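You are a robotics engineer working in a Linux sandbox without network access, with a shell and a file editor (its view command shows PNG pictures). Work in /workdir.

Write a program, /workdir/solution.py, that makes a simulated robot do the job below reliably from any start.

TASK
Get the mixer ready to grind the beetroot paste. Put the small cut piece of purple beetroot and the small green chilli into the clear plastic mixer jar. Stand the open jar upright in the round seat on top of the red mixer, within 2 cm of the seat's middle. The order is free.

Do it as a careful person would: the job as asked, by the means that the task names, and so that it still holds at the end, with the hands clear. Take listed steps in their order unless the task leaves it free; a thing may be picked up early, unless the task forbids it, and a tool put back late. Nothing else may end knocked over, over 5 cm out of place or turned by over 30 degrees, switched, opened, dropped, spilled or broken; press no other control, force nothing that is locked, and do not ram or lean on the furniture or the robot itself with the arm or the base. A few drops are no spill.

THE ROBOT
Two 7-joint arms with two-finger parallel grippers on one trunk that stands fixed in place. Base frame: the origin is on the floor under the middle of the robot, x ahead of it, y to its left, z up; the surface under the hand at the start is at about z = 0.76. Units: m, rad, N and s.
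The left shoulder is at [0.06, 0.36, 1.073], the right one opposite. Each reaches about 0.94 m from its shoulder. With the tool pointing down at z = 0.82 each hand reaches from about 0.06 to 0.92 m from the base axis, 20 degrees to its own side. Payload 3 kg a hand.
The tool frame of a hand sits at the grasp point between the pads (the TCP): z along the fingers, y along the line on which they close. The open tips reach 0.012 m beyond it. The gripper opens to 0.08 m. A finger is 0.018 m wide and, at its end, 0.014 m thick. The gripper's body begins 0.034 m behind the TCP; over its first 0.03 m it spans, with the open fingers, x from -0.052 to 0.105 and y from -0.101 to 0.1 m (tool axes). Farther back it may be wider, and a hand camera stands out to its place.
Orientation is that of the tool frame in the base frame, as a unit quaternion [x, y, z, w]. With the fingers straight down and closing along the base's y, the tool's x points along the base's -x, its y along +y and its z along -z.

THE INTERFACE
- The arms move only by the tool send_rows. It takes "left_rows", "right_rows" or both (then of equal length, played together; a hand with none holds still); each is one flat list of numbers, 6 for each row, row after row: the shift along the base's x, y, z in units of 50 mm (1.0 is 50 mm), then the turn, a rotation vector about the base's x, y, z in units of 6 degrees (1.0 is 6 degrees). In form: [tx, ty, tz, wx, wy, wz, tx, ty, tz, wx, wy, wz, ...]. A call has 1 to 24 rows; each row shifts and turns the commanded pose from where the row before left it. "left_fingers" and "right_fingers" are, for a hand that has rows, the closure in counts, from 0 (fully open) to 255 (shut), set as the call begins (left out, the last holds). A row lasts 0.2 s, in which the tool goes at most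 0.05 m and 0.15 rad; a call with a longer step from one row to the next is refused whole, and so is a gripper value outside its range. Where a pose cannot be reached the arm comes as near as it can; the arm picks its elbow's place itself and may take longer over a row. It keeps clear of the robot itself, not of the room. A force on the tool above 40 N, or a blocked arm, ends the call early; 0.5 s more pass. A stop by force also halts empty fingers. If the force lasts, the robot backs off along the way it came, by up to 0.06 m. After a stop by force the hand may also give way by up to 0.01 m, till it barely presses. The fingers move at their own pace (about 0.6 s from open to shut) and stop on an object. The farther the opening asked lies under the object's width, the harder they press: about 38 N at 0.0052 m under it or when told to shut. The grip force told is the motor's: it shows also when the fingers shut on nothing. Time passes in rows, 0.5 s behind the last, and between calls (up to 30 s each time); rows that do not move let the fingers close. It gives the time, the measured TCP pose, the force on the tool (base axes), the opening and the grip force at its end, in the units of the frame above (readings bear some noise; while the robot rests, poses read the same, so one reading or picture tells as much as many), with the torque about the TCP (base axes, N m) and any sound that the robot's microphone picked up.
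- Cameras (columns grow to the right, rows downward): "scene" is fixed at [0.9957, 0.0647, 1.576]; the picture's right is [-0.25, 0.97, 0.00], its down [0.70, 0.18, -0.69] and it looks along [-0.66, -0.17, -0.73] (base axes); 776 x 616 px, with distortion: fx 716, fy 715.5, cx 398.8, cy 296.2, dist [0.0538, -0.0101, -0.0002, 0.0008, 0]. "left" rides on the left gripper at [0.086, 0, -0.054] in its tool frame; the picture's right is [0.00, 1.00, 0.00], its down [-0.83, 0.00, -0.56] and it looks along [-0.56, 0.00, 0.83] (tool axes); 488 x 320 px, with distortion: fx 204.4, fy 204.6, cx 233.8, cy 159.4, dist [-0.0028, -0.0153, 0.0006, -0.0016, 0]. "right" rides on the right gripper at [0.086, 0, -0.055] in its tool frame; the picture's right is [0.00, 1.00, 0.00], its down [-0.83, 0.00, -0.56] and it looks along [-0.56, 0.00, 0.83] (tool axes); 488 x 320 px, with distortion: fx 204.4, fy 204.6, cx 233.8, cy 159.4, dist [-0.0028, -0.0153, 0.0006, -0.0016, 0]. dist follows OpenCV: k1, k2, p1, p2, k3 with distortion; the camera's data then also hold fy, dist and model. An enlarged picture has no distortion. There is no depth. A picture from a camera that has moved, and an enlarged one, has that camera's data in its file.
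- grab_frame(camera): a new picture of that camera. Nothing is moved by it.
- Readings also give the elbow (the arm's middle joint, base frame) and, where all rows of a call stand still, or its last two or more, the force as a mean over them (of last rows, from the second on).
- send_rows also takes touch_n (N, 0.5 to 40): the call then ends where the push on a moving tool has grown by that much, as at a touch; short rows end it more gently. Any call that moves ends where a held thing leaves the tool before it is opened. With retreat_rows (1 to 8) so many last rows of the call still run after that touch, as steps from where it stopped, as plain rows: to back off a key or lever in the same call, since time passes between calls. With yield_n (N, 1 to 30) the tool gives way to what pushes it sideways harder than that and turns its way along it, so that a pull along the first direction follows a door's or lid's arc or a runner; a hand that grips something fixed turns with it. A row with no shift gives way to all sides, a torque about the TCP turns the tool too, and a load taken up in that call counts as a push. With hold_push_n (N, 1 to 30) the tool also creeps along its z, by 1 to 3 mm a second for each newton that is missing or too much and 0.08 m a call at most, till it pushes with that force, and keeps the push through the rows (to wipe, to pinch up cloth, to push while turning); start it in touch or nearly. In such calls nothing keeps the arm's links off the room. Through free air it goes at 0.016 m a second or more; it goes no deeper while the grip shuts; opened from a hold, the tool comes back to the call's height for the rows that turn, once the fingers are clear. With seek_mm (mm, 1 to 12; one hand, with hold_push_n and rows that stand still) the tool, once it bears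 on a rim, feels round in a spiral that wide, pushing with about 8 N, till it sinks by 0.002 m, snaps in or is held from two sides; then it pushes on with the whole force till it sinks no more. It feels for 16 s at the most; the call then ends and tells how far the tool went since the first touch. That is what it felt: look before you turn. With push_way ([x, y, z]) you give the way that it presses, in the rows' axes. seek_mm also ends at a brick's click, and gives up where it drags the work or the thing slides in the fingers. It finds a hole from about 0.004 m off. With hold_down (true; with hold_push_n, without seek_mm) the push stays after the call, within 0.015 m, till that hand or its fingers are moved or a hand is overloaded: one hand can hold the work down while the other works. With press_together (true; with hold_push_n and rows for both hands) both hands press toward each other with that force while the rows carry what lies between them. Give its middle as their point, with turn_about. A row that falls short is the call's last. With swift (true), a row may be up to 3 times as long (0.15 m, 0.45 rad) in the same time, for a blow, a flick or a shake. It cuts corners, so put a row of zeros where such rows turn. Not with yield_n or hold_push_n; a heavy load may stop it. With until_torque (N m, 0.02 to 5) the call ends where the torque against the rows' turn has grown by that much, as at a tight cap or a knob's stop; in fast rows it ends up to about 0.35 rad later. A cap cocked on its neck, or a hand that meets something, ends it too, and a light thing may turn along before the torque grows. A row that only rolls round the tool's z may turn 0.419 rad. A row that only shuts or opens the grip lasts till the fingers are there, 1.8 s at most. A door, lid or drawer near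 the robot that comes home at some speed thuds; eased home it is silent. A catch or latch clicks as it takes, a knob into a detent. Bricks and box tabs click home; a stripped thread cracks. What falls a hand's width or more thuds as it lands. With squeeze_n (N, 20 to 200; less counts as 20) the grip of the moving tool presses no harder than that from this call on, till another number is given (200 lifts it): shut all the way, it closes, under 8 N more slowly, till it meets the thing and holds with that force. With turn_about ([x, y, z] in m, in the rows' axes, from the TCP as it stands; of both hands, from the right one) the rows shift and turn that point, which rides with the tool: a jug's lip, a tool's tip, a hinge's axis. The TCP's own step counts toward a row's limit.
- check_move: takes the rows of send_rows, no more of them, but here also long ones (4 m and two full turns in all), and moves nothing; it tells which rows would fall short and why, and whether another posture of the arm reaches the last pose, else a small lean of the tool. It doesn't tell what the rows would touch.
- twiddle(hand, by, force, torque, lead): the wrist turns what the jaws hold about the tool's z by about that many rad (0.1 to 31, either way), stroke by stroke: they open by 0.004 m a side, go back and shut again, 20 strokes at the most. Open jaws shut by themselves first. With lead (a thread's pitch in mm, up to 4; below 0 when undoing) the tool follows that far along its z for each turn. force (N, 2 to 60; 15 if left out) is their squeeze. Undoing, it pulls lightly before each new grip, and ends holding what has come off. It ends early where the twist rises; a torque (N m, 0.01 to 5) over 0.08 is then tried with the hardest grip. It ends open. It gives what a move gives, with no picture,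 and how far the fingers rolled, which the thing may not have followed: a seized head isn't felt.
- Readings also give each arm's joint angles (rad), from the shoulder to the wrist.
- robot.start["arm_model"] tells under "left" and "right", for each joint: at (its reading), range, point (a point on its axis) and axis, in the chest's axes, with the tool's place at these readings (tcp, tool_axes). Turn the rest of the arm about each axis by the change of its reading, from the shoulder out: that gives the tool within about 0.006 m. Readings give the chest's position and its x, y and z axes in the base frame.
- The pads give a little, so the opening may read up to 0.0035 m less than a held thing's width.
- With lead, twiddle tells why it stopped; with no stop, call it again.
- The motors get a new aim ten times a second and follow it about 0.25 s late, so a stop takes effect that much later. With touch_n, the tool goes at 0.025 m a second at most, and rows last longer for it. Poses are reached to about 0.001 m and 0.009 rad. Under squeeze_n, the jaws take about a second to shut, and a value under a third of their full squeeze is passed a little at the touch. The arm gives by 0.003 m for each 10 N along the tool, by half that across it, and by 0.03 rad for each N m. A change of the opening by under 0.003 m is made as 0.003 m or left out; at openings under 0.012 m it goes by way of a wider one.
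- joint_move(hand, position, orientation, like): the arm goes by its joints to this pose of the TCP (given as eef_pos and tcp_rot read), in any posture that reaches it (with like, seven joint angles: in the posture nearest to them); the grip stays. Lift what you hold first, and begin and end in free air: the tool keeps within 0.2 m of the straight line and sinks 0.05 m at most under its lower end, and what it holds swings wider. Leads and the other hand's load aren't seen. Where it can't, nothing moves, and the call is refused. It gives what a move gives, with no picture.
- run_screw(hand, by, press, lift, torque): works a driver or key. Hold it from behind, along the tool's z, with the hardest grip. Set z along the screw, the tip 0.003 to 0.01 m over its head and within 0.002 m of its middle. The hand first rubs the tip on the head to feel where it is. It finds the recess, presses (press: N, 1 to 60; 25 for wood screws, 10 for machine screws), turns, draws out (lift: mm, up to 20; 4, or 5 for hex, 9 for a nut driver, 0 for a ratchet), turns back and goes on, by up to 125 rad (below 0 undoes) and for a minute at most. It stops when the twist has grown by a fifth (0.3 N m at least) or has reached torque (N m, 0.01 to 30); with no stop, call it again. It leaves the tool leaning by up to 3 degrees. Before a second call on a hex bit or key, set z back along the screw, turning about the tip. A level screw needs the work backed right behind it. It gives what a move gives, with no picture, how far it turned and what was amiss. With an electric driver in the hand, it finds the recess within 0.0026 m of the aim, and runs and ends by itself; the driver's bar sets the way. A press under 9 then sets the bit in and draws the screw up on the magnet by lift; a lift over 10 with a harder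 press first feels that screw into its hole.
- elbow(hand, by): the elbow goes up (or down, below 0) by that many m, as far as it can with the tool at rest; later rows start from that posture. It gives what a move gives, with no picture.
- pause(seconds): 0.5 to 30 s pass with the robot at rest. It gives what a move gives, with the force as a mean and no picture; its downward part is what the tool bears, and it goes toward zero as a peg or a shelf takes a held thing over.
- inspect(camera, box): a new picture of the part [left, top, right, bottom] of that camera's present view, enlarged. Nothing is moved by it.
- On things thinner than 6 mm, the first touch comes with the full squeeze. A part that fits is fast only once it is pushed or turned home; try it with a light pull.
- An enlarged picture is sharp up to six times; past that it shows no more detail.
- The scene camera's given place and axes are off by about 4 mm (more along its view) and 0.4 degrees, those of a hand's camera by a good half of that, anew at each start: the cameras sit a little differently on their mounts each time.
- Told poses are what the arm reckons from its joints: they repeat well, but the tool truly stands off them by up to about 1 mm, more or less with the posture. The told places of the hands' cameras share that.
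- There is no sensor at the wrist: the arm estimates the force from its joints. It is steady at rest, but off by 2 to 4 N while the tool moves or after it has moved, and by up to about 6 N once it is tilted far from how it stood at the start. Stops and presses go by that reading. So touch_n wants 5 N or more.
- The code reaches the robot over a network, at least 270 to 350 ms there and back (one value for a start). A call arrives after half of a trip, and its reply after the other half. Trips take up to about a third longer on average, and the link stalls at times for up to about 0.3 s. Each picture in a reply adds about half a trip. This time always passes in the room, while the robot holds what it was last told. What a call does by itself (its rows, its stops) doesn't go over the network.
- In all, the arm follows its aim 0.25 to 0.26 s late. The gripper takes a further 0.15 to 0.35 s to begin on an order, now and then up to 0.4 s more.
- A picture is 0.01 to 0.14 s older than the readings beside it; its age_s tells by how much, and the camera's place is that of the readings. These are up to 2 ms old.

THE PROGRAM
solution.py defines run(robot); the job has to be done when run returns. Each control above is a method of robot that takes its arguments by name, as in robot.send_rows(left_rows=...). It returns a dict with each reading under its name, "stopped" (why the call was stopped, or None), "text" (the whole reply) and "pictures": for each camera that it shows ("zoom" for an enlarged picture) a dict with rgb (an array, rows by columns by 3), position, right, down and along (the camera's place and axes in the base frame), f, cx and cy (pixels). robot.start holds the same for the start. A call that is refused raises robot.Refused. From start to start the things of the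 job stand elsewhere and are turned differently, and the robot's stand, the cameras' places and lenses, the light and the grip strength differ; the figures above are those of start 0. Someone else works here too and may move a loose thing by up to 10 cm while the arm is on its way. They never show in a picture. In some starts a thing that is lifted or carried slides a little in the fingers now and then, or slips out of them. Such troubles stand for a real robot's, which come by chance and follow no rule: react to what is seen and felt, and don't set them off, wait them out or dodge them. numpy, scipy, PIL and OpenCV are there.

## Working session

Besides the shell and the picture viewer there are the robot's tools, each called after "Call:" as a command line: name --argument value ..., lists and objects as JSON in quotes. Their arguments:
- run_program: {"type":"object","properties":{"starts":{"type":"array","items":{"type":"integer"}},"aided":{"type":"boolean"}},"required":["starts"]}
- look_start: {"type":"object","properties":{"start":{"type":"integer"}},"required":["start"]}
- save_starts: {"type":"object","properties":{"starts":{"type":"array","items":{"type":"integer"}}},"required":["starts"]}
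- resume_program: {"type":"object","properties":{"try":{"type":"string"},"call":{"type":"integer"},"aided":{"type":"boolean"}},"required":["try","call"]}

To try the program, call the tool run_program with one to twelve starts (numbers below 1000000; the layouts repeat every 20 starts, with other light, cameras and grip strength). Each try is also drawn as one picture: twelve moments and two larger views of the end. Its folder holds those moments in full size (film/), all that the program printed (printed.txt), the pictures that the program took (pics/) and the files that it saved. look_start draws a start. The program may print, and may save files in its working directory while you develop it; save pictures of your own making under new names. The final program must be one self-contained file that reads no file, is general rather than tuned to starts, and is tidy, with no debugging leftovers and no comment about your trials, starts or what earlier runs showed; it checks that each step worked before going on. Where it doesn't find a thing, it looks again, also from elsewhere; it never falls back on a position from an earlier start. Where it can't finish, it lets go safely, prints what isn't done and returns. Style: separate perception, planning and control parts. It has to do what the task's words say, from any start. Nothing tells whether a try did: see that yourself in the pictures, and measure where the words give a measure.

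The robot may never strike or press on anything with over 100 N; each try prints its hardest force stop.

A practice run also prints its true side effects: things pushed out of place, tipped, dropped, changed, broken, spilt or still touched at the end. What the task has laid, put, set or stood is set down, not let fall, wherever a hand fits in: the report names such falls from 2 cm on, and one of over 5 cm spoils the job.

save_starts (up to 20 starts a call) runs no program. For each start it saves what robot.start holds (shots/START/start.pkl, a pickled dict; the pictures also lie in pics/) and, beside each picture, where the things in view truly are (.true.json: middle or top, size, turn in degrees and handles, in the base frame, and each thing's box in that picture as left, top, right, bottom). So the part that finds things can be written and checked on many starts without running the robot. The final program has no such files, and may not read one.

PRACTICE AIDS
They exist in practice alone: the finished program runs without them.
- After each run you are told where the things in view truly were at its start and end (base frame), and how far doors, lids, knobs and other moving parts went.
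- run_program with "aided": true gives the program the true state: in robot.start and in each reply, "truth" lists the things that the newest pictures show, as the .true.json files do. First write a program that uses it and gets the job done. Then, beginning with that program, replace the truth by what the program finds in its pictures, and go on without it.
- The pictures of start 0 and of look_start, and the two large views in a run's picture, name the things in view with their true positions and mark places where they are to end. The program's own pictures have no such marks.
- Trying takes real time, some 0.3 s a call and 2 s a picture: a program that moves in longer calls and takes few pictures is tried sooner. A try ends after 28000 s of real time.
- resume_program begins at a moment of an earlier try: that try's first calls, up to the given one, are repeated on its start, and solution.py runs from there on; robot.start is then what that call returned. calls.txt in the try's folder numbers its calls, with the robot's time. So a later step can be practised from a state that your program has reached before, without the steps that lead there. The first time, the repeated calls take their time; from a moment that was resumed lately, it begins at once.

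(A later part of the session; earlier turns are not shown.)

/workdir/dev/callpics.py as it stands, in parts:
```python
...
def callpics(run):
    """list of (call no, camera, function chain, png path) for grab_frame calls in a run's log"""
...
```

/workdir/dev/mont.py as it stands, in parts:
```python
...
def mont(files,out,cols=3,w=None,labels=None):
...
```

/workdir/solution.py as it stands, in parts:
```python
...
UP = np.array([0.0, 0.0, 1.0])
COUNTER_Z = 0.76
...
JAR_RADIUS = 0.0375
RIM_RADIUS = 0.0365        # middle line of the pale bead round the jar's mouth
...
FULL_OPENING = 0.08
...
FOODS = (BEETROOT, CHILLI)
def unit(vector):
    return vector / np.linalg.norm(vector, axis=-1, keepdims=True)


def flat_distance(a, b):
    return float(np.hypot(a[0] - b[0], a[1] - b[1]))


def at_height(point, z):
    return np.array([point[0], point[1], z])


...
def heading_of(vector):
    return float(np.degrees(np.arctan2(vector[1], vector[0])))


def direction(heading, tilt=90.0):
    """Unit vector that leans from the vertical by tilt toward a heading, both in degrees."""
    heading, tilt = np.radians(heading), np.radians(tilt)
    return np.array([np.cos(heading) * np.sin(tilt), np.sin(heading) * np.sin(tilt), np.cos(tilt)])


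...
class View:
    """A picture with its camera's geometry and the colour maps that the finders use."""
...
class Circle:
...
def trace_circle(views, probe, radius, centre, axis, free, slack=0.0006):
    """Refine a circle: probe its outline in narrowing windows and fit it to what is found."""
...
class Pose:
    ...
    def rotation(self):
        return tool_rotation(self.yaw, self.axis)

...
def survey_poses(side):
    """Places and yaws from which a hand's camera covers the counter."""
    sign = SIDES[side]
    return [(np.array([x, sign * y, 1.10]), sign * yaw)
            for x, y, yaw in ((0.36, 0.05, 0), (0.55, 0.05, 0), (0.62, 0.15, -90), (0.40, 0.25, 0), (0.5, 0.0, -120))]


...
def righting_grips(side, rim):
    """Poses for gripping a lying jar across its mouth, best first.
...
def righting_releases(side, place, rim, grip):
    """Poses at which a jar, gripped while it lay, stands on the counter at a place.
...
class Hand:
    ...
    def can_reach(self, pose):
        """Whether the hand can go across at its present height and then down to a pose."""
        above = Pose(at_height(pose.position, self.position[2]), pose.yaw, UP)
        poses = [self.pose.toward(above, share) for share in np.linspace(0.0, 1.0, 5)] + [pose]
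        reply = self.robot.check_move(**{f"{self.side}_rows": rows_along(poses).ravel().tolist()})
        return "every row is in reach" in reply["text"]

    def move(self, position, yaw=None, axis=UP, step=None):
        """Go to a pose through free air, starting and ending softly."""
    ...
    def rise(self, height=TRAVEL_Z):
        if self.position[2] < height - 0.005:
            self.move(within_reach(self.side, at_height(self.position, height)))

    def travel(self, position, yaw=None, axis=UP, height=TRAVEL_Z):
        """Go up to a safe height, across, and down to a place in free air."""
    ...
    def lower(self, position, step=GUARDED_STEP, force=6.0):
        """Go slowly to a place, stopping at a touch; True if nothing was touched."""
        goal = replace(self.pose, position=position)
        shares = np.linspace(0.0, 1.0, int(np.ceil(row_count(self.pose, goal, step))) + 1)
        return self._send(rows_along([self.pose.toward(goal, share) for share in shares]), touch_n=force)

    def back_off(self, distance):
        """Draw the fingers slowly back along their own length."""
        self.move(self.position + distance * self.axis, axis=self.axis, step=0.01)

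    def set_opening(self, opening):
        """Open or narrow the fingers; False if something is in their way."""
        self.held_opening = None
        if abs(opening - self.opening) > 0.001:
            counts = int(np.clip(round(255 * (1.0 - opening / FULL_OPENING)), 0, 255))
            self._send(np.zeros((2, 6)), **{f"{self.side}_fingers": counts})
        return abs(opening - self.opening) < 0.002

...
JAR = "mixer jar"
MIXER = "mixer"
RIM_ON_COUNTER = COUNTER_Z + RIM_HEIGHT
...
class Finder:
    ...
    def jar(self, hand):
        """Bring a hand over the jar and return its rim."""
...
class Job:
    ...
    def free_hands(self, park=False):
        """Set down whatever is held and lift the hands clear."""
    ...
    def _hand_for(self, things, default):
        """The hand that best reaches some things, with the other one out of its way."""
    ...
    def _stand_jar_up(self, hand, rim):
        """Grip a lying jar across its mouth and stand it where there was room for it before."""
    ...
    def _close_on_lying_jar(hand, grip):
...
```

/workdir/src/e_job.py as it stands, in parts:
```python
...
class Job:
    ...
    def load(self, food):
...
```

```bash
cd /workdir && cat src/e_job.py dev/build.sh dev/tail.py dev/exp_drop.py
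```

```text
# ======================================================================================
# The job
# ======================================================================================

JAR = "mixer jar"
MIXER = "mixer"
RIM_ON_COUNTER = COUNTER_Z + RIM_HEIGHT
LOOK_OVER_RIM = 0.085
FOOD_VIEW_Z = 1.0
FOOD_VIEWS = ((0.035, 0.0), (0.0, 90.0), (-0.02, 45.0), (0.0, -45.0), (0.035, 0.0))   # (TCP ahead of it, yaw)
TRIES = 5


def name_of(thing):
    return thing.name if thing in FOODS else thing


class Finder:
    """Keeps where things were last seen in this run, and finds them again with the cameras."""

    def __init__(self, robot):
        self.robot = robot
        self.places = {}
        self.jar_home = None           # where the jar's rim was when it first stood on the counter
        views = [View(robot.start["pictures"][camera]) for camera in ("scene", "left", "right")]
        for thing in (JAR, MIXER, *FOODS):
            places = self._spot(thing, views)
            if places:
                self.places[thing] = places[0]

    def _spot(self, thing, views):
        if thing in FOODS:
            return spot_food(views, thing)
        if thing == MIXER:
            return [place for view in views for place in spot_seats(view)]
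        places = [place for view in views for place in spot_rims(view, RIM_ON_COUNTER)]
        if MIXER in self.places:
            top = self.places[MIXER]
            level = top[2] - SEAT_DEPTH + RIM_HEIGHT
            places += [place for view in views for place in spot_rims(view, level, area_round(top, 0.03))]
        return places

    def _guesses(self, hand, thing):
        """Places to look at closely, each with how far from it the thing may be."""
        if thing in self.places:
            yield self.places[thing], 0.12
        for pose in [None, *survey_poses(hand.side), (parking_place(hand.side), 0.0)]:
            if pose is not None:
                hand.travel(*pose)
            scene = View(self.robot.grab_frame(camera="scene")["pictures"]["scene"])
            for place in self._spot(thing, [scene, hand.look()]):
                yield place, 0.04

    def _search(self, hand, thing, examine):
        """Examine one guess after another till the thing is there."""
        rejected = []
        for place, reach in self._guesses(hand, thing):
            if strain(hand.side, [place]) > 1.0 or any(flat_distance(place, other) < 0.02 for other in rejected):
                continue
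            found = examine(place, reach)
            if found is not None:
                self.places[thing] = found.centre
                return found
            if reach < 0.1:
                rejected.append(place)
        raise Trouble(f"the {name_of(thing)} was not found")

    def obstacles(self, without=None):
        known = []
        if MIXER in self.places:
            known.append(Obstacle(self.places[MIXER], MIXER_RADIUS, self.places[MIXER][2]))
        if JAR in self.places and without != JAR:
            known.append(Obstacle(self.places[JAR], JAR_RADIUS, self.places[JAR][2] + 0.002))
        return known

    def jar(self, hand):
        """Bring a hand over the jar and return its rim."""
        def examine(place, reach):
            if flat_distance(place, hand.position) > 0.03:
                hand.travel(at_height(place, max(TRAVEL_Z, place[2] + LOOK_OVER_RIM)), 0.0)
                near = spot_rims(hand.look(), place[2], area_round(place, reach))
                if not near:
                    return None
                place = near[0]
            for _ in range(3):
                hand.travel(place + LOOK_OVER_RIM * UP, 0.0)
                rim = measure_rim(hand.look(), place, reach)
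                if rim is None or flat_distance(rim.centre, place) < 0.01:
                    break
                place = rim.centre
            if rim is not None and hand.camera_offset is None:
                rim = self._calibrate(hand, rim)
            return rim

        rim = self._search(hand, JAR, examine)
        if self.jar_home is None:
            self.jar_home = rim.centre
        return rim

    @staticmethod
    def _calibrate(hand, rim):
        """Learn where the hand's camera sits by seeing the jar's rim from two sides."""
        for _ in range(3):
            over, first = hand.position, hand.rotation.as_matrix()
            hand.move(over, -90.0 * SIDES[hand.side])
            second, turned = hand.rotation.as_matrix(), measure_rim(hand.look(), rim.centre, 0.03)
            hand.move(over, 0.0)
            again = measure_rim(hand.look(), rim.centre, 0.12)
            if again is None:
                return None
            if turned is not None and flat_distance(again.centre, rim.centre) < 0.001:
                offset = np.linalg.solve((second - first)[:2, :2], (rim.centre - turned.centre)[:2])
                too_high = (rim.centre[2] + turned.centre[2]) / 2 - RIM_ON_COUNTER
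                if np.linalg.norm(offset) < 0.012:
                    hand.camera_offset = np.array([*offset, too_high if abs(too_high) < 0.009 else 0.0])
                    again.centre += hand.rotation.apply(hand.camera_offset)
                    return again
            hand.move(again.centre + LOOK_OVER_RIM * UP)
            rim = measure_rim(hand.look(), again.centre, 0.03) or again
        return rim

    def collar(self, hand):
        """Bring a hand over the mixer and return the top of its collar."""
        def examine(place, reach):
            for _ in range(3):
                hand.travel(at_height(place, TRAVEL_Z), 0.0)
                collar = measure_collar(hand.look(), place, reach)
                if collar is None or flat_distance(collar.centre, place) < 0.02:
                    break
                place = collar.centre
            return collar

        return self._search(hand, MIXER, examine)

    def food(self, hand, food):
        """Look at a food from one side after another till two views agree; return its outline."""
        def examine(place, reach):
            earlier = None
            for count, (ahead, yaw) in enumerate(FOOD_VIEWS):
                if earlier is None and count == 2:
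                    break
                over = at_height(place + (ahead, 0.0, 0.0), FOOD_VIEW_Z)
                hand.travel(within_reach(hand.side, over), yaw * SIDES[hand.side])
                view = hand.look()
                patch = measure_food(view, food, place, reach)
                if patch is not None:
                    both = earlier and join_sightings(food, earlier, (view, patch))
                    if both:
                        return both
                    place, earlier = patch.centre, (view, patch)
            return None

        return self._search(hand, food, examine)


class Job:
    def __init__(self, robot):
        self.robot = robot
        self.hands = {side: Hand(robot, side) for side in SIDES}
        self.finder = Finder(robot)
        self.in_jar = set()
        self.seated = False

    def pending(self):
        """The things that are not yet where they belong, in the order in which they are handled."""
        return [food for food in FOODS if food not in self.in_jar] + ([] if self.seated else [JAR])

    def do(self):
        """Fill the jar and mount it, always doing the first thing that is still to be done."""
        tries = Counter()
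        while things := [thing for thing in self.pending() if tries[thing] < TRIES]:
            thing = things[0]
            tries[thing] += 1
            try:
                self.mount() if thing == JAR else self.load(thing)
            except (Trouble, self.robot.Refused) as trouble:
                print(f"{name_of(thing)}: {trouble}")
                if isinstance(trouble, Slipped):
                    level = RIM_ON_COUNTER if thing == JAR else COUNTER_Z + thing.height / 2
                    self.finder.places[thing] = at_height(trouble.position, level)
                self.free_hands()

    def free_hands(self, park=False):
        """Set down whatever is held and lift the hands clear."""
        for hand in self.hands.values():
            try:
                if hand.held_opening is not None:
                    hand.put_back()
                hand.rise()
                if park:
                    hand.park()
            except (Trouble, self.robot.Refused) as trouble:
                print(f"while clearing the {hand.side} hand: {trouble}")

    def _hand_for(self, things, default):
        """The hand that best reaches some things, with the other one out of its way."""
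        places = [self.finder.places[thing] for thing in things if thing in self.finder.places]
        side = side_for(places) if len(places) == len(things) else default
        for other in self.hands.values():
            if other.side != side:
                other.park()
        return self.hands[side]

    def _look_into_jar(self, hand, expected):
        """Find the jar and note what lies in it, from more sides if an expected food is hidden."""
        rim = self.finder.jar(hand)
        seen = foods_in_jar(hand.look(), rim)
        for yaw in (-60.0, -120.0):
            if not expected <= seen:
                hand.move(rim.centre + 1.3 * LOOK_OVER_RIM * UP, yaw * SIDES[hand.side])
                seen |= foods_in_jar(hand.look(), rim)
        self.in_jar = seen
        return rim

    # ---- food into the jar -----------------------------------------------------------

    def load(self, food):
        hand = self._hand_for([food, JAR], default="left")
        self._look_into_jar(hand, self.in_jar)
        if food in self.in_jar:
            return
        self._pick_food(hand, food)
        self._put_into_jar(hand)
        self._look_into_jar(hand, self.in_jar | {food})
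        if food not in self.in_jar:
            raise Trouble("it does not show in the jar")
        print(f"the {food.name} is in the jar")

    def _pick_food(self, hand, food):
        blocked = []
        for _ in range(5):
            patch = self.finder.food(hand, food)
            grasp = at_height(patch.centre, patch.centre[2] - food.height / 2 + TIP_REACH)
            yaws = food_yaws(hand.side, food, grasp, patch.heading, self.finder.obstacles(), blocked)
            yaw = next((yaw for yaw in yaws if hand.can_reach(Pose(grasp, yaw, UP))), None)
            if yaw is None:
                raise Trouble("there is no room to grip it")
            outcome = self._close_on_food(hand, food, patch, yaw)
            if outcome == "gripped":
                return
            print(f"{food.name}: {outcome}; looking again")
            if outcome != "it has moved":
                blocked.append(yaw)
        raise Trouble("it could not be gripped")

    @staticmethod
    def _close_on_food(hand, food, patch, yaw):
        """Go down round a food, checking on the way that it is still there, and grip it."""
        centre = patch.centre
        skew = np.radians(yaw - patch.heading)
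        span = food.width * abs(np.cos(skew)) + min(food.length * abs(np.sin(skew)), food.length)
        hand.set_opening(span + 0.013)
        hand.move(at_height(centre, 0.95), yaw)
        for gap in (0.06, 0.006):
            if not hand.lower(centre + (food.height / 2 + TIP_REACH + gap) * UP):
                return "something is in the way"
            if not food_is_at(hand.look(), food, centre, patch.heading):
                return "it has moved"
        lowest = at_height(centre, COUNTER_Z + TIP_REACH - 0.004)
        hand.lower(lowest, step=TOUCH_STEP, force=5.0)
        if hand.position[2] - TIP_REACH > COUNTER_Z + 0.0055:
            hand.move(hand.position + 0.002 * UP)
            hand.set_opening(span + 0.005)
            hand.lower(lowest, step=TOUCH_STEP, force=5.0)
        surface = hand.position[2] - TIP_REACH
        if surface > centre[2] + 0.004:
            return "the fingers do not get down beside it"
        gap = min(food.tip_gap, max(centre[2] - surface - 0.003, 0.0))
        if gap > 0.001:
            hand.move(at_height(centre, hand.position[2] + gap))
        if not hand.grip(20.0, 0.4 * food.width, food.length + 0.004):
            hand.set_opening(span + 0.005)
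            return "the grip missed"
        return "gripped"

    def _put_into_jar(self, hand):
        """Carry the held food to the jar and let it go as deep inside as the fingers fit."""
        place = self.finder.places[JAR]
        yaw = clear_yaws(place - 0.02 * UP, self.finder.obstacles(without=JAR))[0]
        height = carry_height(hand.position, place, self.finder.obstacles())
        hand.travel(at_height(place, height), yaw, height=height)
        rim = self._hover_over_jar(hand, yaw, gap=0.032)
        opening = hand.opening + 0.005
        mouth = rim.centre + (JAR_HEIGHT - RIM_HEIGHT) * rim.axis
        if not hand.lower(mouth - release_depth(opening) * rim.axis, step=0.004, force=5.0):
            hand.move(hand.position + 0.004 * UP)
            if hand.position[2] > mouth[2] - 0.002:
                raise Trouble("the fingers do not get into the jar")
        if not hand.set_opening(opening):
            hand.set_opening(opening - 0.008)
            hand.move(hand.position + 0.006 * UP)
            hand.set_opening(opening)
        hand.move(at_height(hand.position, mouth[2] + 0.002), step=0.01)
        hand.set_opening(opening + 0.01)
        hand.move(rim.centre + LOOK_OVER_RIM * UP)

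    def _hover_over_jar(self, hand, yaw, gap):
        """Centre the hand just over the jar's mouth, following the jar if it is moved."""
        place = self.finder.places[JAR]
        for _ in range(6):
            rim = measure_rim(hand.look(), place, 0.12)
            if rim is None:
                hand.move(at_height(hand.position, place[2] + 0.16))
                rim = measure_rim(hand.look(), place, 0.12) or self.finder.jar(hand)
            place = self.finder.places[JAR] = rim.centre
            error = place + gap * UP - hand.position
            if np.hypot(error[0], error[1]) < 0.001 and abs(error[2]) < 0.003:
                return rim
            if np.hypot(error[0], error[1]) > 0.015:
                yaw = clear_yaws(place - 0.02 * UP, self.finder.obstacles(without=JAR))[0]
                hand.travel(place + LOOK_OVER_RIM * UP, yaw, height=place[2] + LOOK_OVER_RIM)
            hand.move(place + gap * UP, yaw, step=0.02)
        if np.linalg.norm(error) > 0.003:
            raise Trouble("the hand does not come to rest over the jar")
        return rim

    # ---- a fallen jar back on its foot -----------------------------------------------

    def _stand_jar_up(self, hand, rim):
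        """Grip a lying jar across its mouth and stand it where there was room for it before."""
        hand.set_opening(FULL_OPENING)
        hand.rise()
        for grip in righting_grips(hand.side, rim):
            if hand.can_reach(grip) and self._close_on_lying_jar(hand, grip):
                break
        else:
            raise Trouble("it lies where it cannot be gripped")
        grip, home = hand.pose, self.finder.jar_home
        height = carry_height(hand.position, home, self.finder.obstacles(without=JAR)) + 0.06
        hand.move(hand.position + 0.04 * UP, axis=hand.axis)
        hand.rise(height)
        release = next(filter(hand.can_reach, righting_releases(hand.side, home, rim, grip)), None)
        if release is None:
            raise Trouble("it cannot be turned upright")
        hand.travel(at_height(release.position, height), release.yaw, height=height)
        hand.move(release.position + 0.06 * UP, release.yaw, release.axis)
        hand.lower(release.position - 0.015 * UP, step=0.003)
        hand.set_opening(FULL_OPENING)
        hand.back_off(0.06)
        self.finder.places[JAR] = home
        hand.rise()

    @staticmethod
    def _close_on_lying_jar(hand, grip):
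        hand.travel(grip.position + 0.06 * grip.axis + 0.06 * UP, grip.yaw, grip.axis)
        if hand.lower(grip.position + 0.05 * grip.axis):
            hand.lower(grip.position, step=0.003)
            if np.linalg.norm(grip.position - hand.position) < 0.005:
                if hand.grip(40.0, 2 * JAR_RADIUS - 0.005, 2 * JAR_RADIUS + 0.003):
                    return True
                hand.set_opening(FULL_OPENING)
        hand.back_off(0.05)
        hand.rise()
        return False

    # ---- jar onto the mixer ----------------------------------------------------------

    def mount(self):
        hand = self._hand_for([JAR, MIXER], default="right")
        hand.set_opening(FULL_OPENING)
        loaded = self.in_jar
        rim = self._look_into_jar(hand, loaded)
        self.seated = self._stands_in_seat(rim)
        if self.seated or not loaded <= self.in_jar:
            return
        collar = self.finder.collar(hand)
        floor = self._pick_jar(hand)
        self._set_into_seat(hand, collar, floor)
        self.seated = self._stands_in_seat(self._look_into_jar(hand, self.in_jar))
        if not self.seated:
            raise Trouble("it does not stand right in the seat")
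        print("the jar stands in the mixer's seat")

    def _stands_in_seat(self, rim):
        if MIXER not in self.finder.places:
            return False
        seat = self.finder.places[MIXER] - SEAT_DEPTH * UP
        foot = rim.centre - RIM_HEIGHT * rim.axis
        print("seat check", np.round(foot - seat, 4))
        return flat_distance(foot, seat) < 0.012 and abs(foot[2] - seat[2]) < 0.008 and tilt_of(rim.axis) < 5.0

    def _pick_jar(self, hand):
        """Grip the jar across its mouth; returns where its floor is in the tool's frame."""
        for _ in range(3):
            rim = self.finder.jar(hand)
            yaw = clear_yaws(rim.centre - 0.02 * UP, self.finder.obstacles(without=JAR))[0]
            rim = self._hover_over_jar(hand, yaw, gap=TIP_REACH + 0.009)
            if hand.lower(rim.centre - 0.023 * UP, step=0.004, force=5.0):
                if hand.grip(40.0, 2 * JAR_RADIUS - 0.005, 2 * JAR_RADIUS + 0.003):
                    floor = rim.centre - (RIM_HEIGHT - FLOOR_HEIGHT) * rim.axis
                    return hand.rotation.inv().apply(floor - hand.position) * (1.0, 0.0, 1.0)
                hand.set_opening(FULL_OPENING)
            print("mixer jar: the grip missed; looking again")
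            hand.move(at_height(hand.position, rim.centre[2] + LOOK_OVER_RIM), step=0.02)
        raise Trouble("it could not be gripped")

    def _set_into_seat(self, hand, collar, floor):
        """Carry the held jar over the seat, line it up by sight and lower it till it stands."""
        height = collar.centre[2] + floor[2] + FLOOR_HEIGHT + 0.035
        hand.travel(at_height(collar.centre, height), hand.yaw, height=height)
        for _ in range(3):
            foot, collar, floor = self._line_up_over_seat(hand, collar, floor)
            seat_z = collar.centre[2] - SEAT_DEPTH
            reach = hand.position[2] - foot[2]
            hand.lower(hand.position + at_height(collar.centre, seat_z - 0.008) - foot, step=0.002, force=6.0)
            print("touch", round(hand.position[2] - reach - seat_z, 4))
            if hand.position[2] - reach < seat_z + 0.009:
                break
            print("mixer jar: it does not sink into the seat; lining it up again")
            hand.move(at_height(hand.position, height), axis=hand.axis, step=0.01)
        else:
            raise Trouble("it does not go into the seat")
        hand.set_opening(FULL_OPENING)
        self.finder.places[JAR] = at_height(collar.centre, seat_z + RIM_HEIGHT)
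        hand.back_off(0.05)

    def _line_up_over_seat(self, hand, collar, floor):
        """Hold the jar upright with its foot just over the seat's middle."""
        for _ in range(6):
            view = hand.look()
            seen = measure_held_floor(view, hand.position + hand.rotation.apply(floor), hand.rotation)
            if seen is not None:
                floor = hand.rotation.inv().apply(seen.centre - hand.position)
            tracked = track_collar(view, collar)
            print("lineup", seen and (np.round(floor, 4), round(seen.support, 2)), tracked and (np.round(tracked.centre - collar.centre, 4), round(tracked.support, 2)))
            if tracked is None:
                hand.travel(at_height(collar.centre + (0.0, 0.12, 0.0), hand.position[2] + 0.02))
                tracked = measure_collar(hand.look(), collar.centre, 0.12)
                if tracked is None:
                    raise Trouble("the mixer's seat is out of sight")
            collar = tracked
            self.finder.places[MIXER] = collar.centre
            downward = unit(floor) if tilt_of(unit(floor)) > 5.0 else UP
            foot_in_tool = floor + FLOOR_HEIGHT * downward
            foot = hand.position + hand.rotation.apply(foot_in_tool)
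            error = collar.centre + 0.022 * UP - foot
            if np.hypot(error[0], error[1]) < 0.0012 and abs(error[2]) < 0.016:
                if tilt_of(-hand.rotation.apply(downward)) < 2.0:
                    break
            axis = leaning(-tool_rotation(hand.yaw).apply(downward)).inv().apply(UP)
            target = collar.centre + 0.022 * UP - tool_rotation(hand.yaw, axis).apply(foot_in_tool)
            hand.move(target, axis=axis, step=0.02)
        return hand.position + hand.rotation.apply(foot_in_tool), collar, floor


def run(robot):
    job = Job(robot)
    try:
        job.do()
    finally:
        job.free_hands(park=True)
    for thing in job.pending():
        print(f"Not done: the {name_of(thing)} is not in the {'seat' if thing == JAR else 'jar'}")
    if not job.pending():
        print("Done: the jar stands in the mixer's seat with the beetroot and the chilli in it")
#!/bin/bash
cd /workdir; cat src/[a-e]_*.py > solution.py; [ "$1" = final ] || cat dev/tail.py >> solution.py; python3 -m py_compile solution.py && wc -l solution.py


# ---- dev logging ----
import sys as _sys, traceback as _tb
_run = run
class _Spy:
    def __init__(s, r): s._r = r; s.start = r.start; s.Refused = r.Refused; s.n = 0
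    def __getattr__(s, name):
        f = getattr(s._r, name)
        def g(**k):
            rep = f(**k); s.n += 1
            fr = [x.name for x in _tb.extract_stack()[:-1] if x.name not in ('g','_send','<lambda>','<module>','run','do','_attempt','<genexpr>','_dbg_look')][-3:]
            if name == 'send_rows':
                h = 'left' if 'left_rows' in k else 'right'
                extra = [l for l in rep['text'].split('\n') if not l.startswith(('left','right','time','chest','stopped'))]
                print(f"  #{s.n} t{rep['time']:.0f} {h[0]} {rep[h+'_eef_pos']} o{rep[h+'_opening']} F{rep[h+'_contact_force']} {'/'.join(fr)} {str(rep['stopped'] or '')[:90]} {extra or ''}")
            else:
                print(f"  #{s.n} {name} {k.get('camera','')} {'/'.join(fr)} {rep['text'][:200] if name=='check_move' else ''}")
            return rep
        return g
_look = Hand.look
def _dbg_look(self):
    if self.camera_offset is not None and not getattr(self, '_told', False):
        self._told = True; print('DBG offset', self.side, np.round(self.camera_offset, 4).tolist())
    return _look(self)
Hand.look = _dbg_look
_join = join_sightings
def join_sightings(food, *s):
    r = _join(food, *s); print('DBG join', food.name, r and (np.round(r.centre, 4).tolist(), round(r.heading)), [round(likeness(p, food), 2) for _, p in s]); return r
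def run(robot):
    out = _sys.stdout; _sys.stdout = open('log.txt', 'w', buffering=1)
    try: _run(_Spy(robot))
    except Exception: _tb.print_exc(file=_sys.stdout); raise
    finally:
        _sys.stdout.close(); _sys.stdout = out
        print(''.join(l for l in open('log.txt') if not l.startswith(('  #','lineup','seat check','touch','the ','DBG','RES')))[-600:])


# ---- dev experiment: drop the jar again and again, stand it up from truth, keep pictures ----
import pickle as _pk
def _truth(robot, hand):
    T = {}
    for cam in ('scene', hand.side):
        for t in robot.grab_frame(camera=cam)['truth']: T.setdefault(t['name'], t)
    return T
def _run(robot):
    job = Job(robot); rng = np.random.default_rng(int(abs(robot.start['left_eef_pos'][0]) * 1e4)); data = []
    hand = job._hand_for([JAR, MIXER], 'right')
    job.finder.jar(hand); collar = job.finder.collar(hand)
    for k in range(5):
        try:
            hand.set_opening(FULL_OPENING)
            job._pick_jar(hand)
            home = job.finder.jar_home
            share = rng.uniform(0, 0.45); hd = rng.uniform(-180, 180)
            p = at_height(home + share * (collar.centre - home), rng.uniform(0.88, 0.93))
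            hand.rise(0.95); hand.move(at_height(p, 0.95)); hand.move(p, axis=direction(hd, 42.0))
            hand.set_opening(FULL_OPENING); hand.back_off(0.05); hand.rise(); robot.pause(seconds=3)
            pics = []
            for pose in survey_poses(hand.side)[:2]:
                hand.travel(*pose); pics.append((robot.grab_frame(camera=hand.side)['pictures'][hand.side], hand.rotation.apply(hand.camera_offset)))
            T = _truth(robot, hand); j = T.get('mixer jar')
            print('RES drop', k, np.round(p, 3), round(hd), j and {x: j[x] for x in j if x not in ('box', 'name', 'size')})
            if j is None or j['centre'][2] < 0.7: break
            c = np.array(j['centre'])
            if j['tilt'] < 10: job.finder.places[JAR] = at_height(c, RIM_ON_COUNTER); continue
            pics.append((robot.grab_frame(camera='scene')['pictures']['scene'], np.zeros(3)))
            for off, yaw in (((0.03, 0, 0), 0), ((-0.05, 0, 0), 0), ((0, 0.05, 0), 90), ((0, -0.05, 0), -60)):
                hand.travel(at_height(c + off, 0.97), yaw); r = robot.grab_frame(camera=hand.side)
                pics.append((r['pictures'][hand.side], hand.rotation.apply(hand.camera_offset)))
                for t in r['truth']: T[t['name']] = t
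            c = np.array(T['mixer jar']['centre']); rot = T.get('mixer rotor')
            print('RES rotor', rot and rot['centre'], c)
            a = unit(c - np.array(rot['centre'])); rim = Circle(c + 0.041 * a, a, 1.0)
            views = [View(*x) for x in pics[3:]]
            rim2 = trace_circle(views, probe_rim, RIM_RADIUS, rim.centre, a, 5)
            print('RES fit', np.round(rim2.centre - rim.centre, 4), np.round(a, 2), np.round(rim2.axis, 2), rim2.support)
            if rim2.support > 0.3: rim = rim2
            data.append(dict(pics=pics, centre=rim.centre, axis=rim.axis)); _pk.dump(data, open('drops.pkl', 'wb'))
            job._stand_jar_up(hand, rim)
            j = _truth(robot, hand).get('mixer jar'); print('RES stood', j and (j['centre'], j['tilt']), np.round(home, 3))
        except Trouble as e:
            print('RES trouble', e); job.free_hands(); break
```

```bash
cd /workdir && ls runs/ | tr '\n' ' '; echo; cat runs/009_start7/log.txt | cut -c1-220 | tail -25; echo; grep -n -i "left the tool" runs/*/log.txt | cut -c1-330; cat dev/callpics.py dev/pv.py dev/mont.py
```

```text
002_start0 003_start0 003_start1 003_start2 004_start0 005_start10 005_start3 005_start4 005_start5 005_start6 005_start7 005_start8 005_start9 006_start11 006_start13 006_start17 006_start19 007_start12 007_start13 007_start14 007_start15 007_start16 007_start17 007_start18 007_start19 008_start20 008_start21 008_start22 008_start23 008_start24 008_start25 008_start26 008_start27 008_start28 008_start29 008_start30 008_start31 009_start1 009_start10 009_start7 
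  #6 t14 r [0.4421, 0.0928, 0.9285] o0.08 F[-0.5, 1.0, 2.0] examine/_calibrate/move  
  #7 grab_frame right examine/_calibrate/look 
  #8 t19 r [0.4422, 0.0928, 0.9287] o0.08 F[-1.7, -0.2, -0.4] examine/_calibrate/move  
  #9 grab_frame right examine/_calibrate/look 
  #10 t22 r [0.4419, 0.0933, 1.0403] o0.08 F[0.7, 1.9, -1.3] travel/rise/move  
  #11 t26 r [0.7298, -0.2895, 1.0396] o0.08 F[-1.6, 1.2, -0.6] examine/travel/move  
DBG offset right [0.0007, 0.0013, -0.0026]
  #12 grab_frame right _search/examine/look 
  #13 t30 r [0.4435, 0.0939, 1.0399] o0.08 F[0.2, -1.6, -0.1] examine/travel/move  
  #14 grab_frame right _search/examine/look 
  #15 t33 r [0.4434, 0.0935, 0.9283] o0.08 F[-0.9, -1.0, 1.8] examine/travel/move  
  #16 grab_frame right _search/examine/look 
  #17 grab_frame right _pick_jar/_hover_over_jar/look 
  #18 t36 r [0.4429, 0.094, 0.8643] o0.08 F[0.0, 0.5, 1.3] _pick_jar/_hover_over_jar/move  
  #19 grab_frame right _pick_jar/_hover_over_jar/look 
  #20 t38 r [0.4426, 0.0934, 0.9282] o0.08 F[-0.3, -2.4, 1.2] travel/rise/move  
  #21 t39 r [0.3746, 0.0699, 0.9287] o0.08 F[0.7, 4.0, 1.7] _hover_over_jar/travel/move  
  #22 t41 r [0.3728, 0.0702, 0.864] o0.08 F[-1.0, 0.1, 0.5] _pick_jar/_hover_over_jar/move  
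  #23 grab_frame right _pick_jar/_hover_over_jar/look 
  #24 t45 r [0.3725, 0.0698, 0.8199] o0.08 F[0.4, -0.4, 1.7] _run/_pick_jar/lower  
  #25 t47 r [0.3726, 0.0696, 0.8201] o0.0753 F[-0.5, -1.5, 1.4] _run/_pick_jar/grip  
  #26 t48 r [0.3726, 0.0696, 0.82] o0.0753 F[-0.6, -1.4, 1.4] _run/_pick_jar/grip  
  #27 t50 r [0.3724, 0.0693, 0.9504] o0.0651 F[0.2, 1.6, -1.5] _run/rise/move stopped in row 7 (right hand): the held thing left the tool; the commanded pose is now the ['heard: thud']
RES trouble it slipped out of the fingers
  #28 t52 r [0.3723, 0.0689, 1.0402] o0.0 F[0.4, 1.7, -1.8] free_hands/rise/move  

runs/006_start13/log.txt:332:  #312 t544 r [0.3357, 0.0223, 0.9564] o0.0 F[1.2, -1.9, -0.7] _set_into_seat/travel/move stopped in row 7 (right hand): the held thing left the tool; the commanded pose is now the 
runs/007_start15/log.txt:107:  #100 t173 r [0.3357, -0.0443, 0.9113] o0.051 F[1.7, 1.2, 0.1] travel/rise/move stopped in row 6 (right hand): the held thing left the tool; the commanded pose is now the 
runs/007_start15/log.txt:108:mixer jar: the right hand was stopped: stopped in row 6 (right hand): the held thing left the tool; the commanded pose is now the measured one
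runs/008_start26/log.txt:32:  #30 t62 l [0.3605, 0.025, 0.905] o0.0081 F[0.8, 0.2, -0.8] _put_into_jar/travel/move stopped in row 13 (left hand): the held thing left the tool; the commanded pose is now the ['heard: thud']
runs/009_start7/log.txt:28:  #27 t50 r [0.3724, 0.0693, 0.9504] o0.0651 F[0.2, 1.6, -1.5] _run/rise/move stopped in row 7 (right hand): the held thing left the tool; the commanded pose is now the ['heard: thud']
import re,glob,os
def callpics(run):
    """list of (call no, camera, function chain, png path) for grab_frame calls in a run's log"""
    pics=sorted(p for p in glob.glob(run+'/pics/*.png') if not os.path.basename(p).startswith('000'))
    out=[]
    for l in open(run+'/log.txt'):
        m=re.match(r'  #(\d+) (grab_frame|inspect) (\w+) (\S+)',l)
        if m: out.append((int(m[1]),m[3],m[4]))
    return [(*o,p) for o,p in zip(out,pics)]
import json, numpy as np, cv2
from PIL import Image
def load(path):
    d=json.load(open(path[:-4]+'.json'))
    for k in ('position','right','down','along','dist'):
        if k in d: d[k]=np.array(d[k],float)
    d['rgb']=np.array(Image.open(path).convert('RGB'))
    return d
def project(p,P):
    v=np.asarray(P,float)-p['position']; z=v@p['along']; x=v@p['right']/z; y=v@p['down']/z
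    if p.get('dist') is not None:
        k1,k2,p1,p2,k3=p['dist']; r2=x*x+y*y; g=1+r2*(k1+r2*(k2+r2*k3))
        x,y=x*g+2*p1*x*y+p2*(r2+2*x*x), y*g+p1*(r2+2*y*y)+2*p2*x*y
    return np.stack([p['cx']+p['f']*x,p['cy']+p.get('fy',p['f'])*y],-1)
def rect(p,c,e1,e2,half,res):
    a=np.arange(-half,half+res/2,res)
    P=np.array(c)+a[None,:,None]*np.array(e1)+a[:,None,None]*np.array(e2)
    u=project(p,P).astype(np.float32)
    return cv2.remap(p['rgb'],u[...,0],u[...,1],cv2.INTER_CUBIC)
def grid(im,half,res,step=0.01):
    im=im.copy()
    for t in np.arange(-np.floor(half/step+1e-6)*step,half,step):
        k=int(round((t+half)/res)); col=(0,255,255) if abs(t)<1e-6 else (0,140,0)
        cv2.line(im,(k,0),(k,im.shape[0]),col,1); cv2.line(im,(0,k),(im.shape[1],k),col,1)
    return im
import sys
from PIL import Image, ImageDraw
def mont(files,out,cols=3,w=None,labels=None):
    ims=[Image.open(f).convert('RGB') if isinstance(f,str) else Image.fromarray(f) for f in files]
    if w: ims=[i.resize((w,int(i.height*w/i.width)),Image.LANCZOS) for i in ims]
    rows=[ims[i:i+cols] for i in range(0,len(ims),cols)]
    W=max(sum(i.width for i in r) for r in rows); Hh=sum(max(i.height for i in r) for r in rows)
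    M=Image.new('RGB',(W,Hh)); y=0; k=0
    for r in rows:
        x=0
        for i in r:
            M.paste(i,(x,y))
            lab=labels[k] if labels else (files[k].split('/')[-1] if isinstance(files[k],str) else '')
            ImageDraw.Draw(M).text((x+2,y+2),str(lab),fill=(255,255,0)); x+=i.width; k+=1
        y+=max(i.height for i in r)
    M.save(out)
if __name__=='__main__':
    mont(sys.argv[4:],sys.argv[1],int(sys.argv[2]),int(sys.argv[3]) or None)
```

```bash
cd /workdir && python3 -c "
import json,glob
for f in sorted(glob.glob('shots/7/pics/*scene*.true.json')+glob.glob('shots/7/*scene*.true.json'))[:1]:
    d=json.load(open(f)); 
    for t in (d if isinstance(d,list) else d['things']): print({k:v for k,v in t.items() if k!='box'})
"; ls shots/7 shots/7/* | head -20; python3 - <<'E'
import sys; sys.path.insert(0,'dev')
from callpics import *; from mont import mont
cp=callpics('runs/006_start13'); sel=[c for c in cp if 312<c[0]<380]
print([(c[0],c[1]) for c in sel])
mont([c[3] for c in sel if c[1]!='scene'][:9],'out/lying0.png',3,None)
E
```

```text
{'name': 'beetroot piece', 'centre': [0.63, 0.15, 0.772], 'size': [0.026, 0.018, 0.016], 'yaw': 90.0, 'tilt': 0, 'foot_top_z': [0.764, 0.78]}
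{'name': 'mixer jar', 'centre': [0.443, 0.094, 0.802], 'size': [0.076, 0.076, 0.085], 'yaw': -46.0, 'tilt': 0, 'foot_top_z': [0.76, 0.845]}
{'name': 'green chilli', 'centre': [0.632, 0.111, 0.768], 'size': [0.037, 0.01, 0.009], 'yaw': 93.0, 'tilt': 63, 'foot_top_z': [0.76, 0.775]}
{'name': 'mixer seat', 'top': [0.724, -0.294, 0.91], 'size': [0.082, 0.082], 'yaw': 40.0}
{'name': 'mixer drive coupling', 'centre': [0.724, -0.294, 0.907], 'moves': 'turns', 'axis': [0.0, 0.0, 1.0], 'pivot': [0.724, -0.294, 0.905], 'now': 0.0, 'shut_open': [0.0, 360.0]}
{'name': 'mixer safety pin', 'centre': [0.739, -0.311, 0.909], 'moves': 'slides', 'axis': [0.0, 0.0, -1.0], 'now': -0.0, 'shut_open': [0.0, 0.004]}
{'name': 'mixer plug', 'centre': [0.405, -0.29, 0.794], 'size': [0.036, 0.04, 0.043], 'yaw': 90.0, 'tilt': 0, 'foot_top_z': [0.772, 0.815]}
{'name': 'canister lid', 'centre': [0.66, -0.15, 0.832], 'size': [0.067, 0.065, 0.019], 'yaw': 90.0, 'tilt': 0, 'foot_top_z': [0.822, 0.841]}
{'name': 'mixer knob', 'centre': [0.687, -0.25, 0.839], 'handles': [[0.683, -0.245, 0.839]], 'moves': 'turns', 'axis': [-0.65, 0.76, 0.0], 'pivot': [0.692, -0.255, 0.839], 'now': 0.0, 'shut_open': [0.0, 60.0]}
{'name': 'big burner knob', 'centre': [0.61, 0.403, 0.843], 'handles': [[0.601, 0.403, 0.843]], 'moves': 'turns', 'axis': [-1.0, 0.0, 0.0], 'pivot': [0.62, 0.403, 0.843], 'now': 0.0, 'shut_open': [0.0, 160.0]}
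{'name': 'banana leaf', 'centre': [0.759, 0.403, 0.95], 'corners': [[0.698, 0.505, 0.959], [0.716, 0.292, 0.958], [0.82, 0.301, 0.954], [0.802, 0.514, 0.955]], 'top_z': 0.959, 'own_corners': [[0.82, 0.301, 0.954], [0.802, 0.514, 0.955], [0.698, 0.505, 0.959], [0.716, 0.292, 0.958]], 'lies_open': 1.0}
{'name': 'mixer jar lid', 'centre': [0.45, 0.25, 0.781], 'size': [0.084, 0.082, 0.042], 'yaw': 90.0, 'tilt': 0, 'foot_top_z': [0.76, 0.802]}
{'name': 'mixer cord', 'centre': [0.559, -0.219, 0.769], 'corners': [[0.435, -0.29, 0.805], [0.435, -0.29, 0.805], [0.698, -0.248, 0.775], [0.579, -0.146, 0.763]], 'top_z': 0.805}
{'name': 'mini mixer', 'centre': [0.724, -0.294, 0.845], 'size': [0.112, 0.112, 0.17], 'yaw': 40.0, 'tilt': 0, 'foot_top_z': [0.76, 0.93]}
{'name': 'white plate', 'centre': [0.785, 0.403, 0.944], 'size': [0.23, 0.23, 0.022], 'yaw': 90.0, 'tilt': 0, 'foot_top_z': [0.933, 0.955]}
{'name': 'batter tub', 'centre': [0.45, 0.45, 0.813], 'size': [0.136, 0.133, 0.106], 'yaw': 90.0, 'tilt': 0, 'foot_top_z': [0.76, 0.866]}
shots/7/start.pkl

shots/7:
pics
start.pkl

shots/7/pics:
000_left.json
000_left.png
000_left.true.json
000_right.json
000_right.png
000_right.true.json
000_scene.json
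000_scene.png
000_scene.true.json
[(316, 'right'), (317, 'scene'), (318, 'right'), (321, 'scene'), (322, 'right'), (324, 'scene'), (325, 'right'), (327, 'scene'), (328, 'right'), (330, 'scene'), (331, 'right'), (334, 'scene'), (335, 'right'), (338, 'scene'), (339, 'right'), (341, 'left'), (342, 'scene'), (343, 'left'), (346, 'scene'), (347, 'left'), (349, 'scene'), (350, 'left'), (352, 'scene'), (353, 'left'), (355, 'scene'), (356, 'left'), (359, 'scene'), (360, 'left'), (363, 'scene'), (364, 'left'), (366, 'left'), (367, 'scene'), (368, 'left'), (371, 'scene'), (372, 'left'), (374, 'scene'), (375, 'left'), (377, 'scene'), (378, 'left')]
```

View /workdir/out/lying0.png

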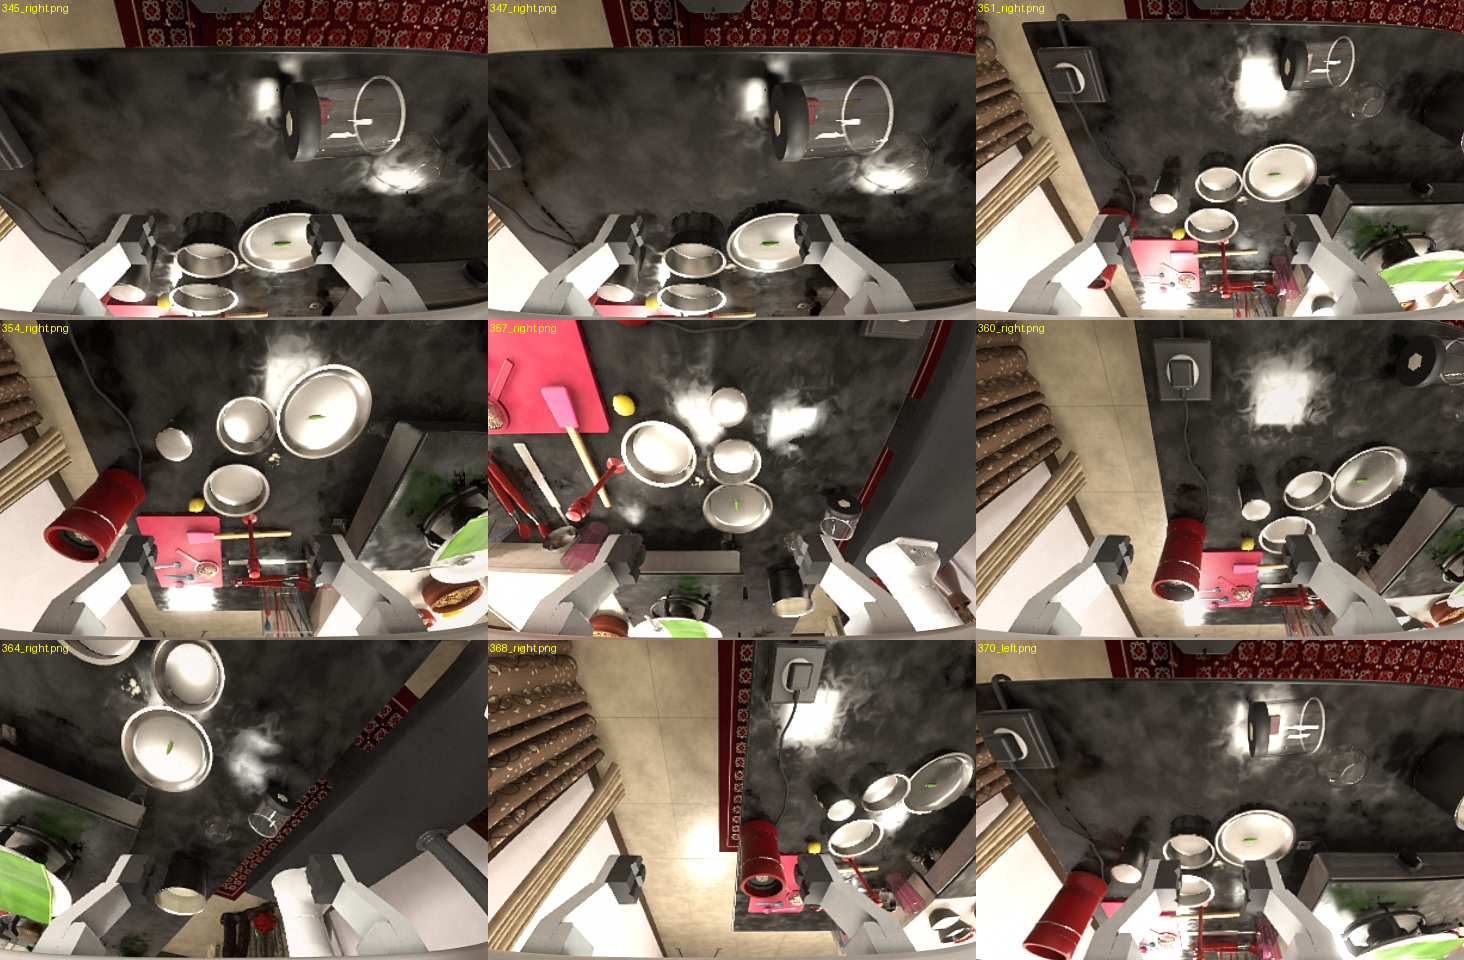

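```bash
cd /workdir && cat > dev/exp_lay.py <<'E'


# ---- dev experiment: lay the jar down, keep pictures, stand it up from truth ----
import pickle as _pk
def _truth(robot, hand):
    T = {}
    for cam in ('scene', hand.side):
        for t in robot.grab_frame(camera=cam)['truth']: T.setdefault(t['name'], t)
    return T
def _lay(job, robot, hand, rng, others):
    rim = job.finder.jar(hand); home = job.finder.jar_home
    for _ in range(200):
        c = at_height(home + np.append(rng.uniform(-0.09, 0.09, 2), 0), COUNTER_Z + JAR_RADIUS); a = direction(rng.uniform(-180, 180))
        if c[0] < 0.31 or any(flat_distance(c + k * a, t['centre']) < max(t['size'][:2]) / 2 + 0.05 for t in others for k in (-0.03, 0.03, 0.08)): continue
        lying = Circle(c + 0.041 * a, a, 1.0)
        hand.rise()
        for g in righting_grips(hand.side, lying):
            if not hand.can_reach(g): continue
            for r in righting_releases(hand.side, rim.centre, lying, g):
                if hand.can_reach(r):
                    r.position = rim.centre - 0.0075 * UP - 0.006 * unit(r.axis * (1, 1, 0)) * -1
                    if not job._close_on_lying_jar(hand, r): return None
                    hand.move(hand.position + 0.05 * UP, axis=hand.axis); hand.rise(0.95)
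                    hand.travel(at_height(g.position, 0.95), g.yaw, height=0.95)
                    hand.move(g.position + 0.04 * UP, g.yaw, g.axis); hand.lower(g.position - 0.005 * UP, step=0.003)
                    hand.set_opening(FULL_OPENING); hand.back_off(0.06); hand.rise()
                    return lying
def _run(robot):
    job = Job(robot); rng = np.random.default_rng(int(abs(robot.start['left_eef_pos'][0]) * 1e4)); data = []
    hand = job._hand_for([JAR, MIXER], 'right')
    others = [t for t in robot.start['truth'] if 'size' in t and 'centre' in t and t['name'] != 'mixer jar']
    others.append(dict(centre=np.mean([job.finder.places[f] for f in FOODS], axis=0), size=[0.13, 0.13]))
    for k in range(4):
        try:
            hand.set_opening(FULL_OPENING)
            want = _lay(job, robot, hand, rng, others); robot.pause(seconds=2)
            pics = []
            for pose in survey_poses(hand.side)[:2]:
                hand.travel(*pose); pics.append((robot.grab_frame(camera=hand.side)['pictures'][hand.side], hand.rotation.apply(hand.camera_offset)))
            T = _truth(robot, hand); j = T.get('mixer jar')
            print('RES laid', k, want and (np.round(want.centre - 0.041 * want.axis, 3), round(heading_of(want.axis))), j and (j['centre'], j['tilt']))
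            if j is None or j['centre'][2] < 0.7: break
            c = np.array(j['centre'])
            if j['tilt'] < 10: job.finder.places[JAR] = at_height(c, RIM_ON_COUNTER); continue
            pics.append((robot.grab_frame(camera='scene')['pictures']['scene'], np.zeros(3)))
            for off, yaw in (((0.03, 0, 0), 0), ((-0.05, 0, 0), 0), ((0, 0.05, 0), 90), ((0, -0.05, 0), -60)):
                hand.travel(at_height(c + off, 0.97), yaw); r = robot.grab_frame(camera=hand.side)
                pics.append((r['pictures'][hand.side], hand.rotation.apply(hand.camera_offset)))
                for t in r['truth']: T[t['name']] = t
            c = np.array(T['mixer jar']['centre']); rot = T.get('mixer rotor')
            a = unit(c - np.array(rot['centre'])) if rot else want.axis; rim = Circle(c + 0.041 * a, a, 1.0)
            views = [View(*x) for x in pics[3:]]
            rim2 = trace_circle(views, probe_rim, RIM_RADIUS, rim.centre, a, 5)
            print('RES fit', bool(rot), np.round(rim2.centre - rim.centre, 4), np.round(a, 2), np.round(rim2.axis, 2), round(rim2.support, 2))
            if rim2.support > 0.3: rim = rim2
            data.append(dict(pics=pics, centre=rim.centre, axis=rim.axis)); _pk.dump(data, open('drops.pkl', 'wb'))
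            job._stand_jar_up(hand, rim)
            j = _truth(robot, hand).get('mixer jar'); print('RES stood', j and (j['centre'], j['tilt']), np.round(job.finder.jar_home, 3))
        except Trouble as e:
            print('RES trouble', e); job.free_hands(); break
E
cat src/[a-e]_*.py dev/tail.py dev/exp_lay.py > solution.py && python3 -m py_compile solution.py
```

```text
(no output)
```

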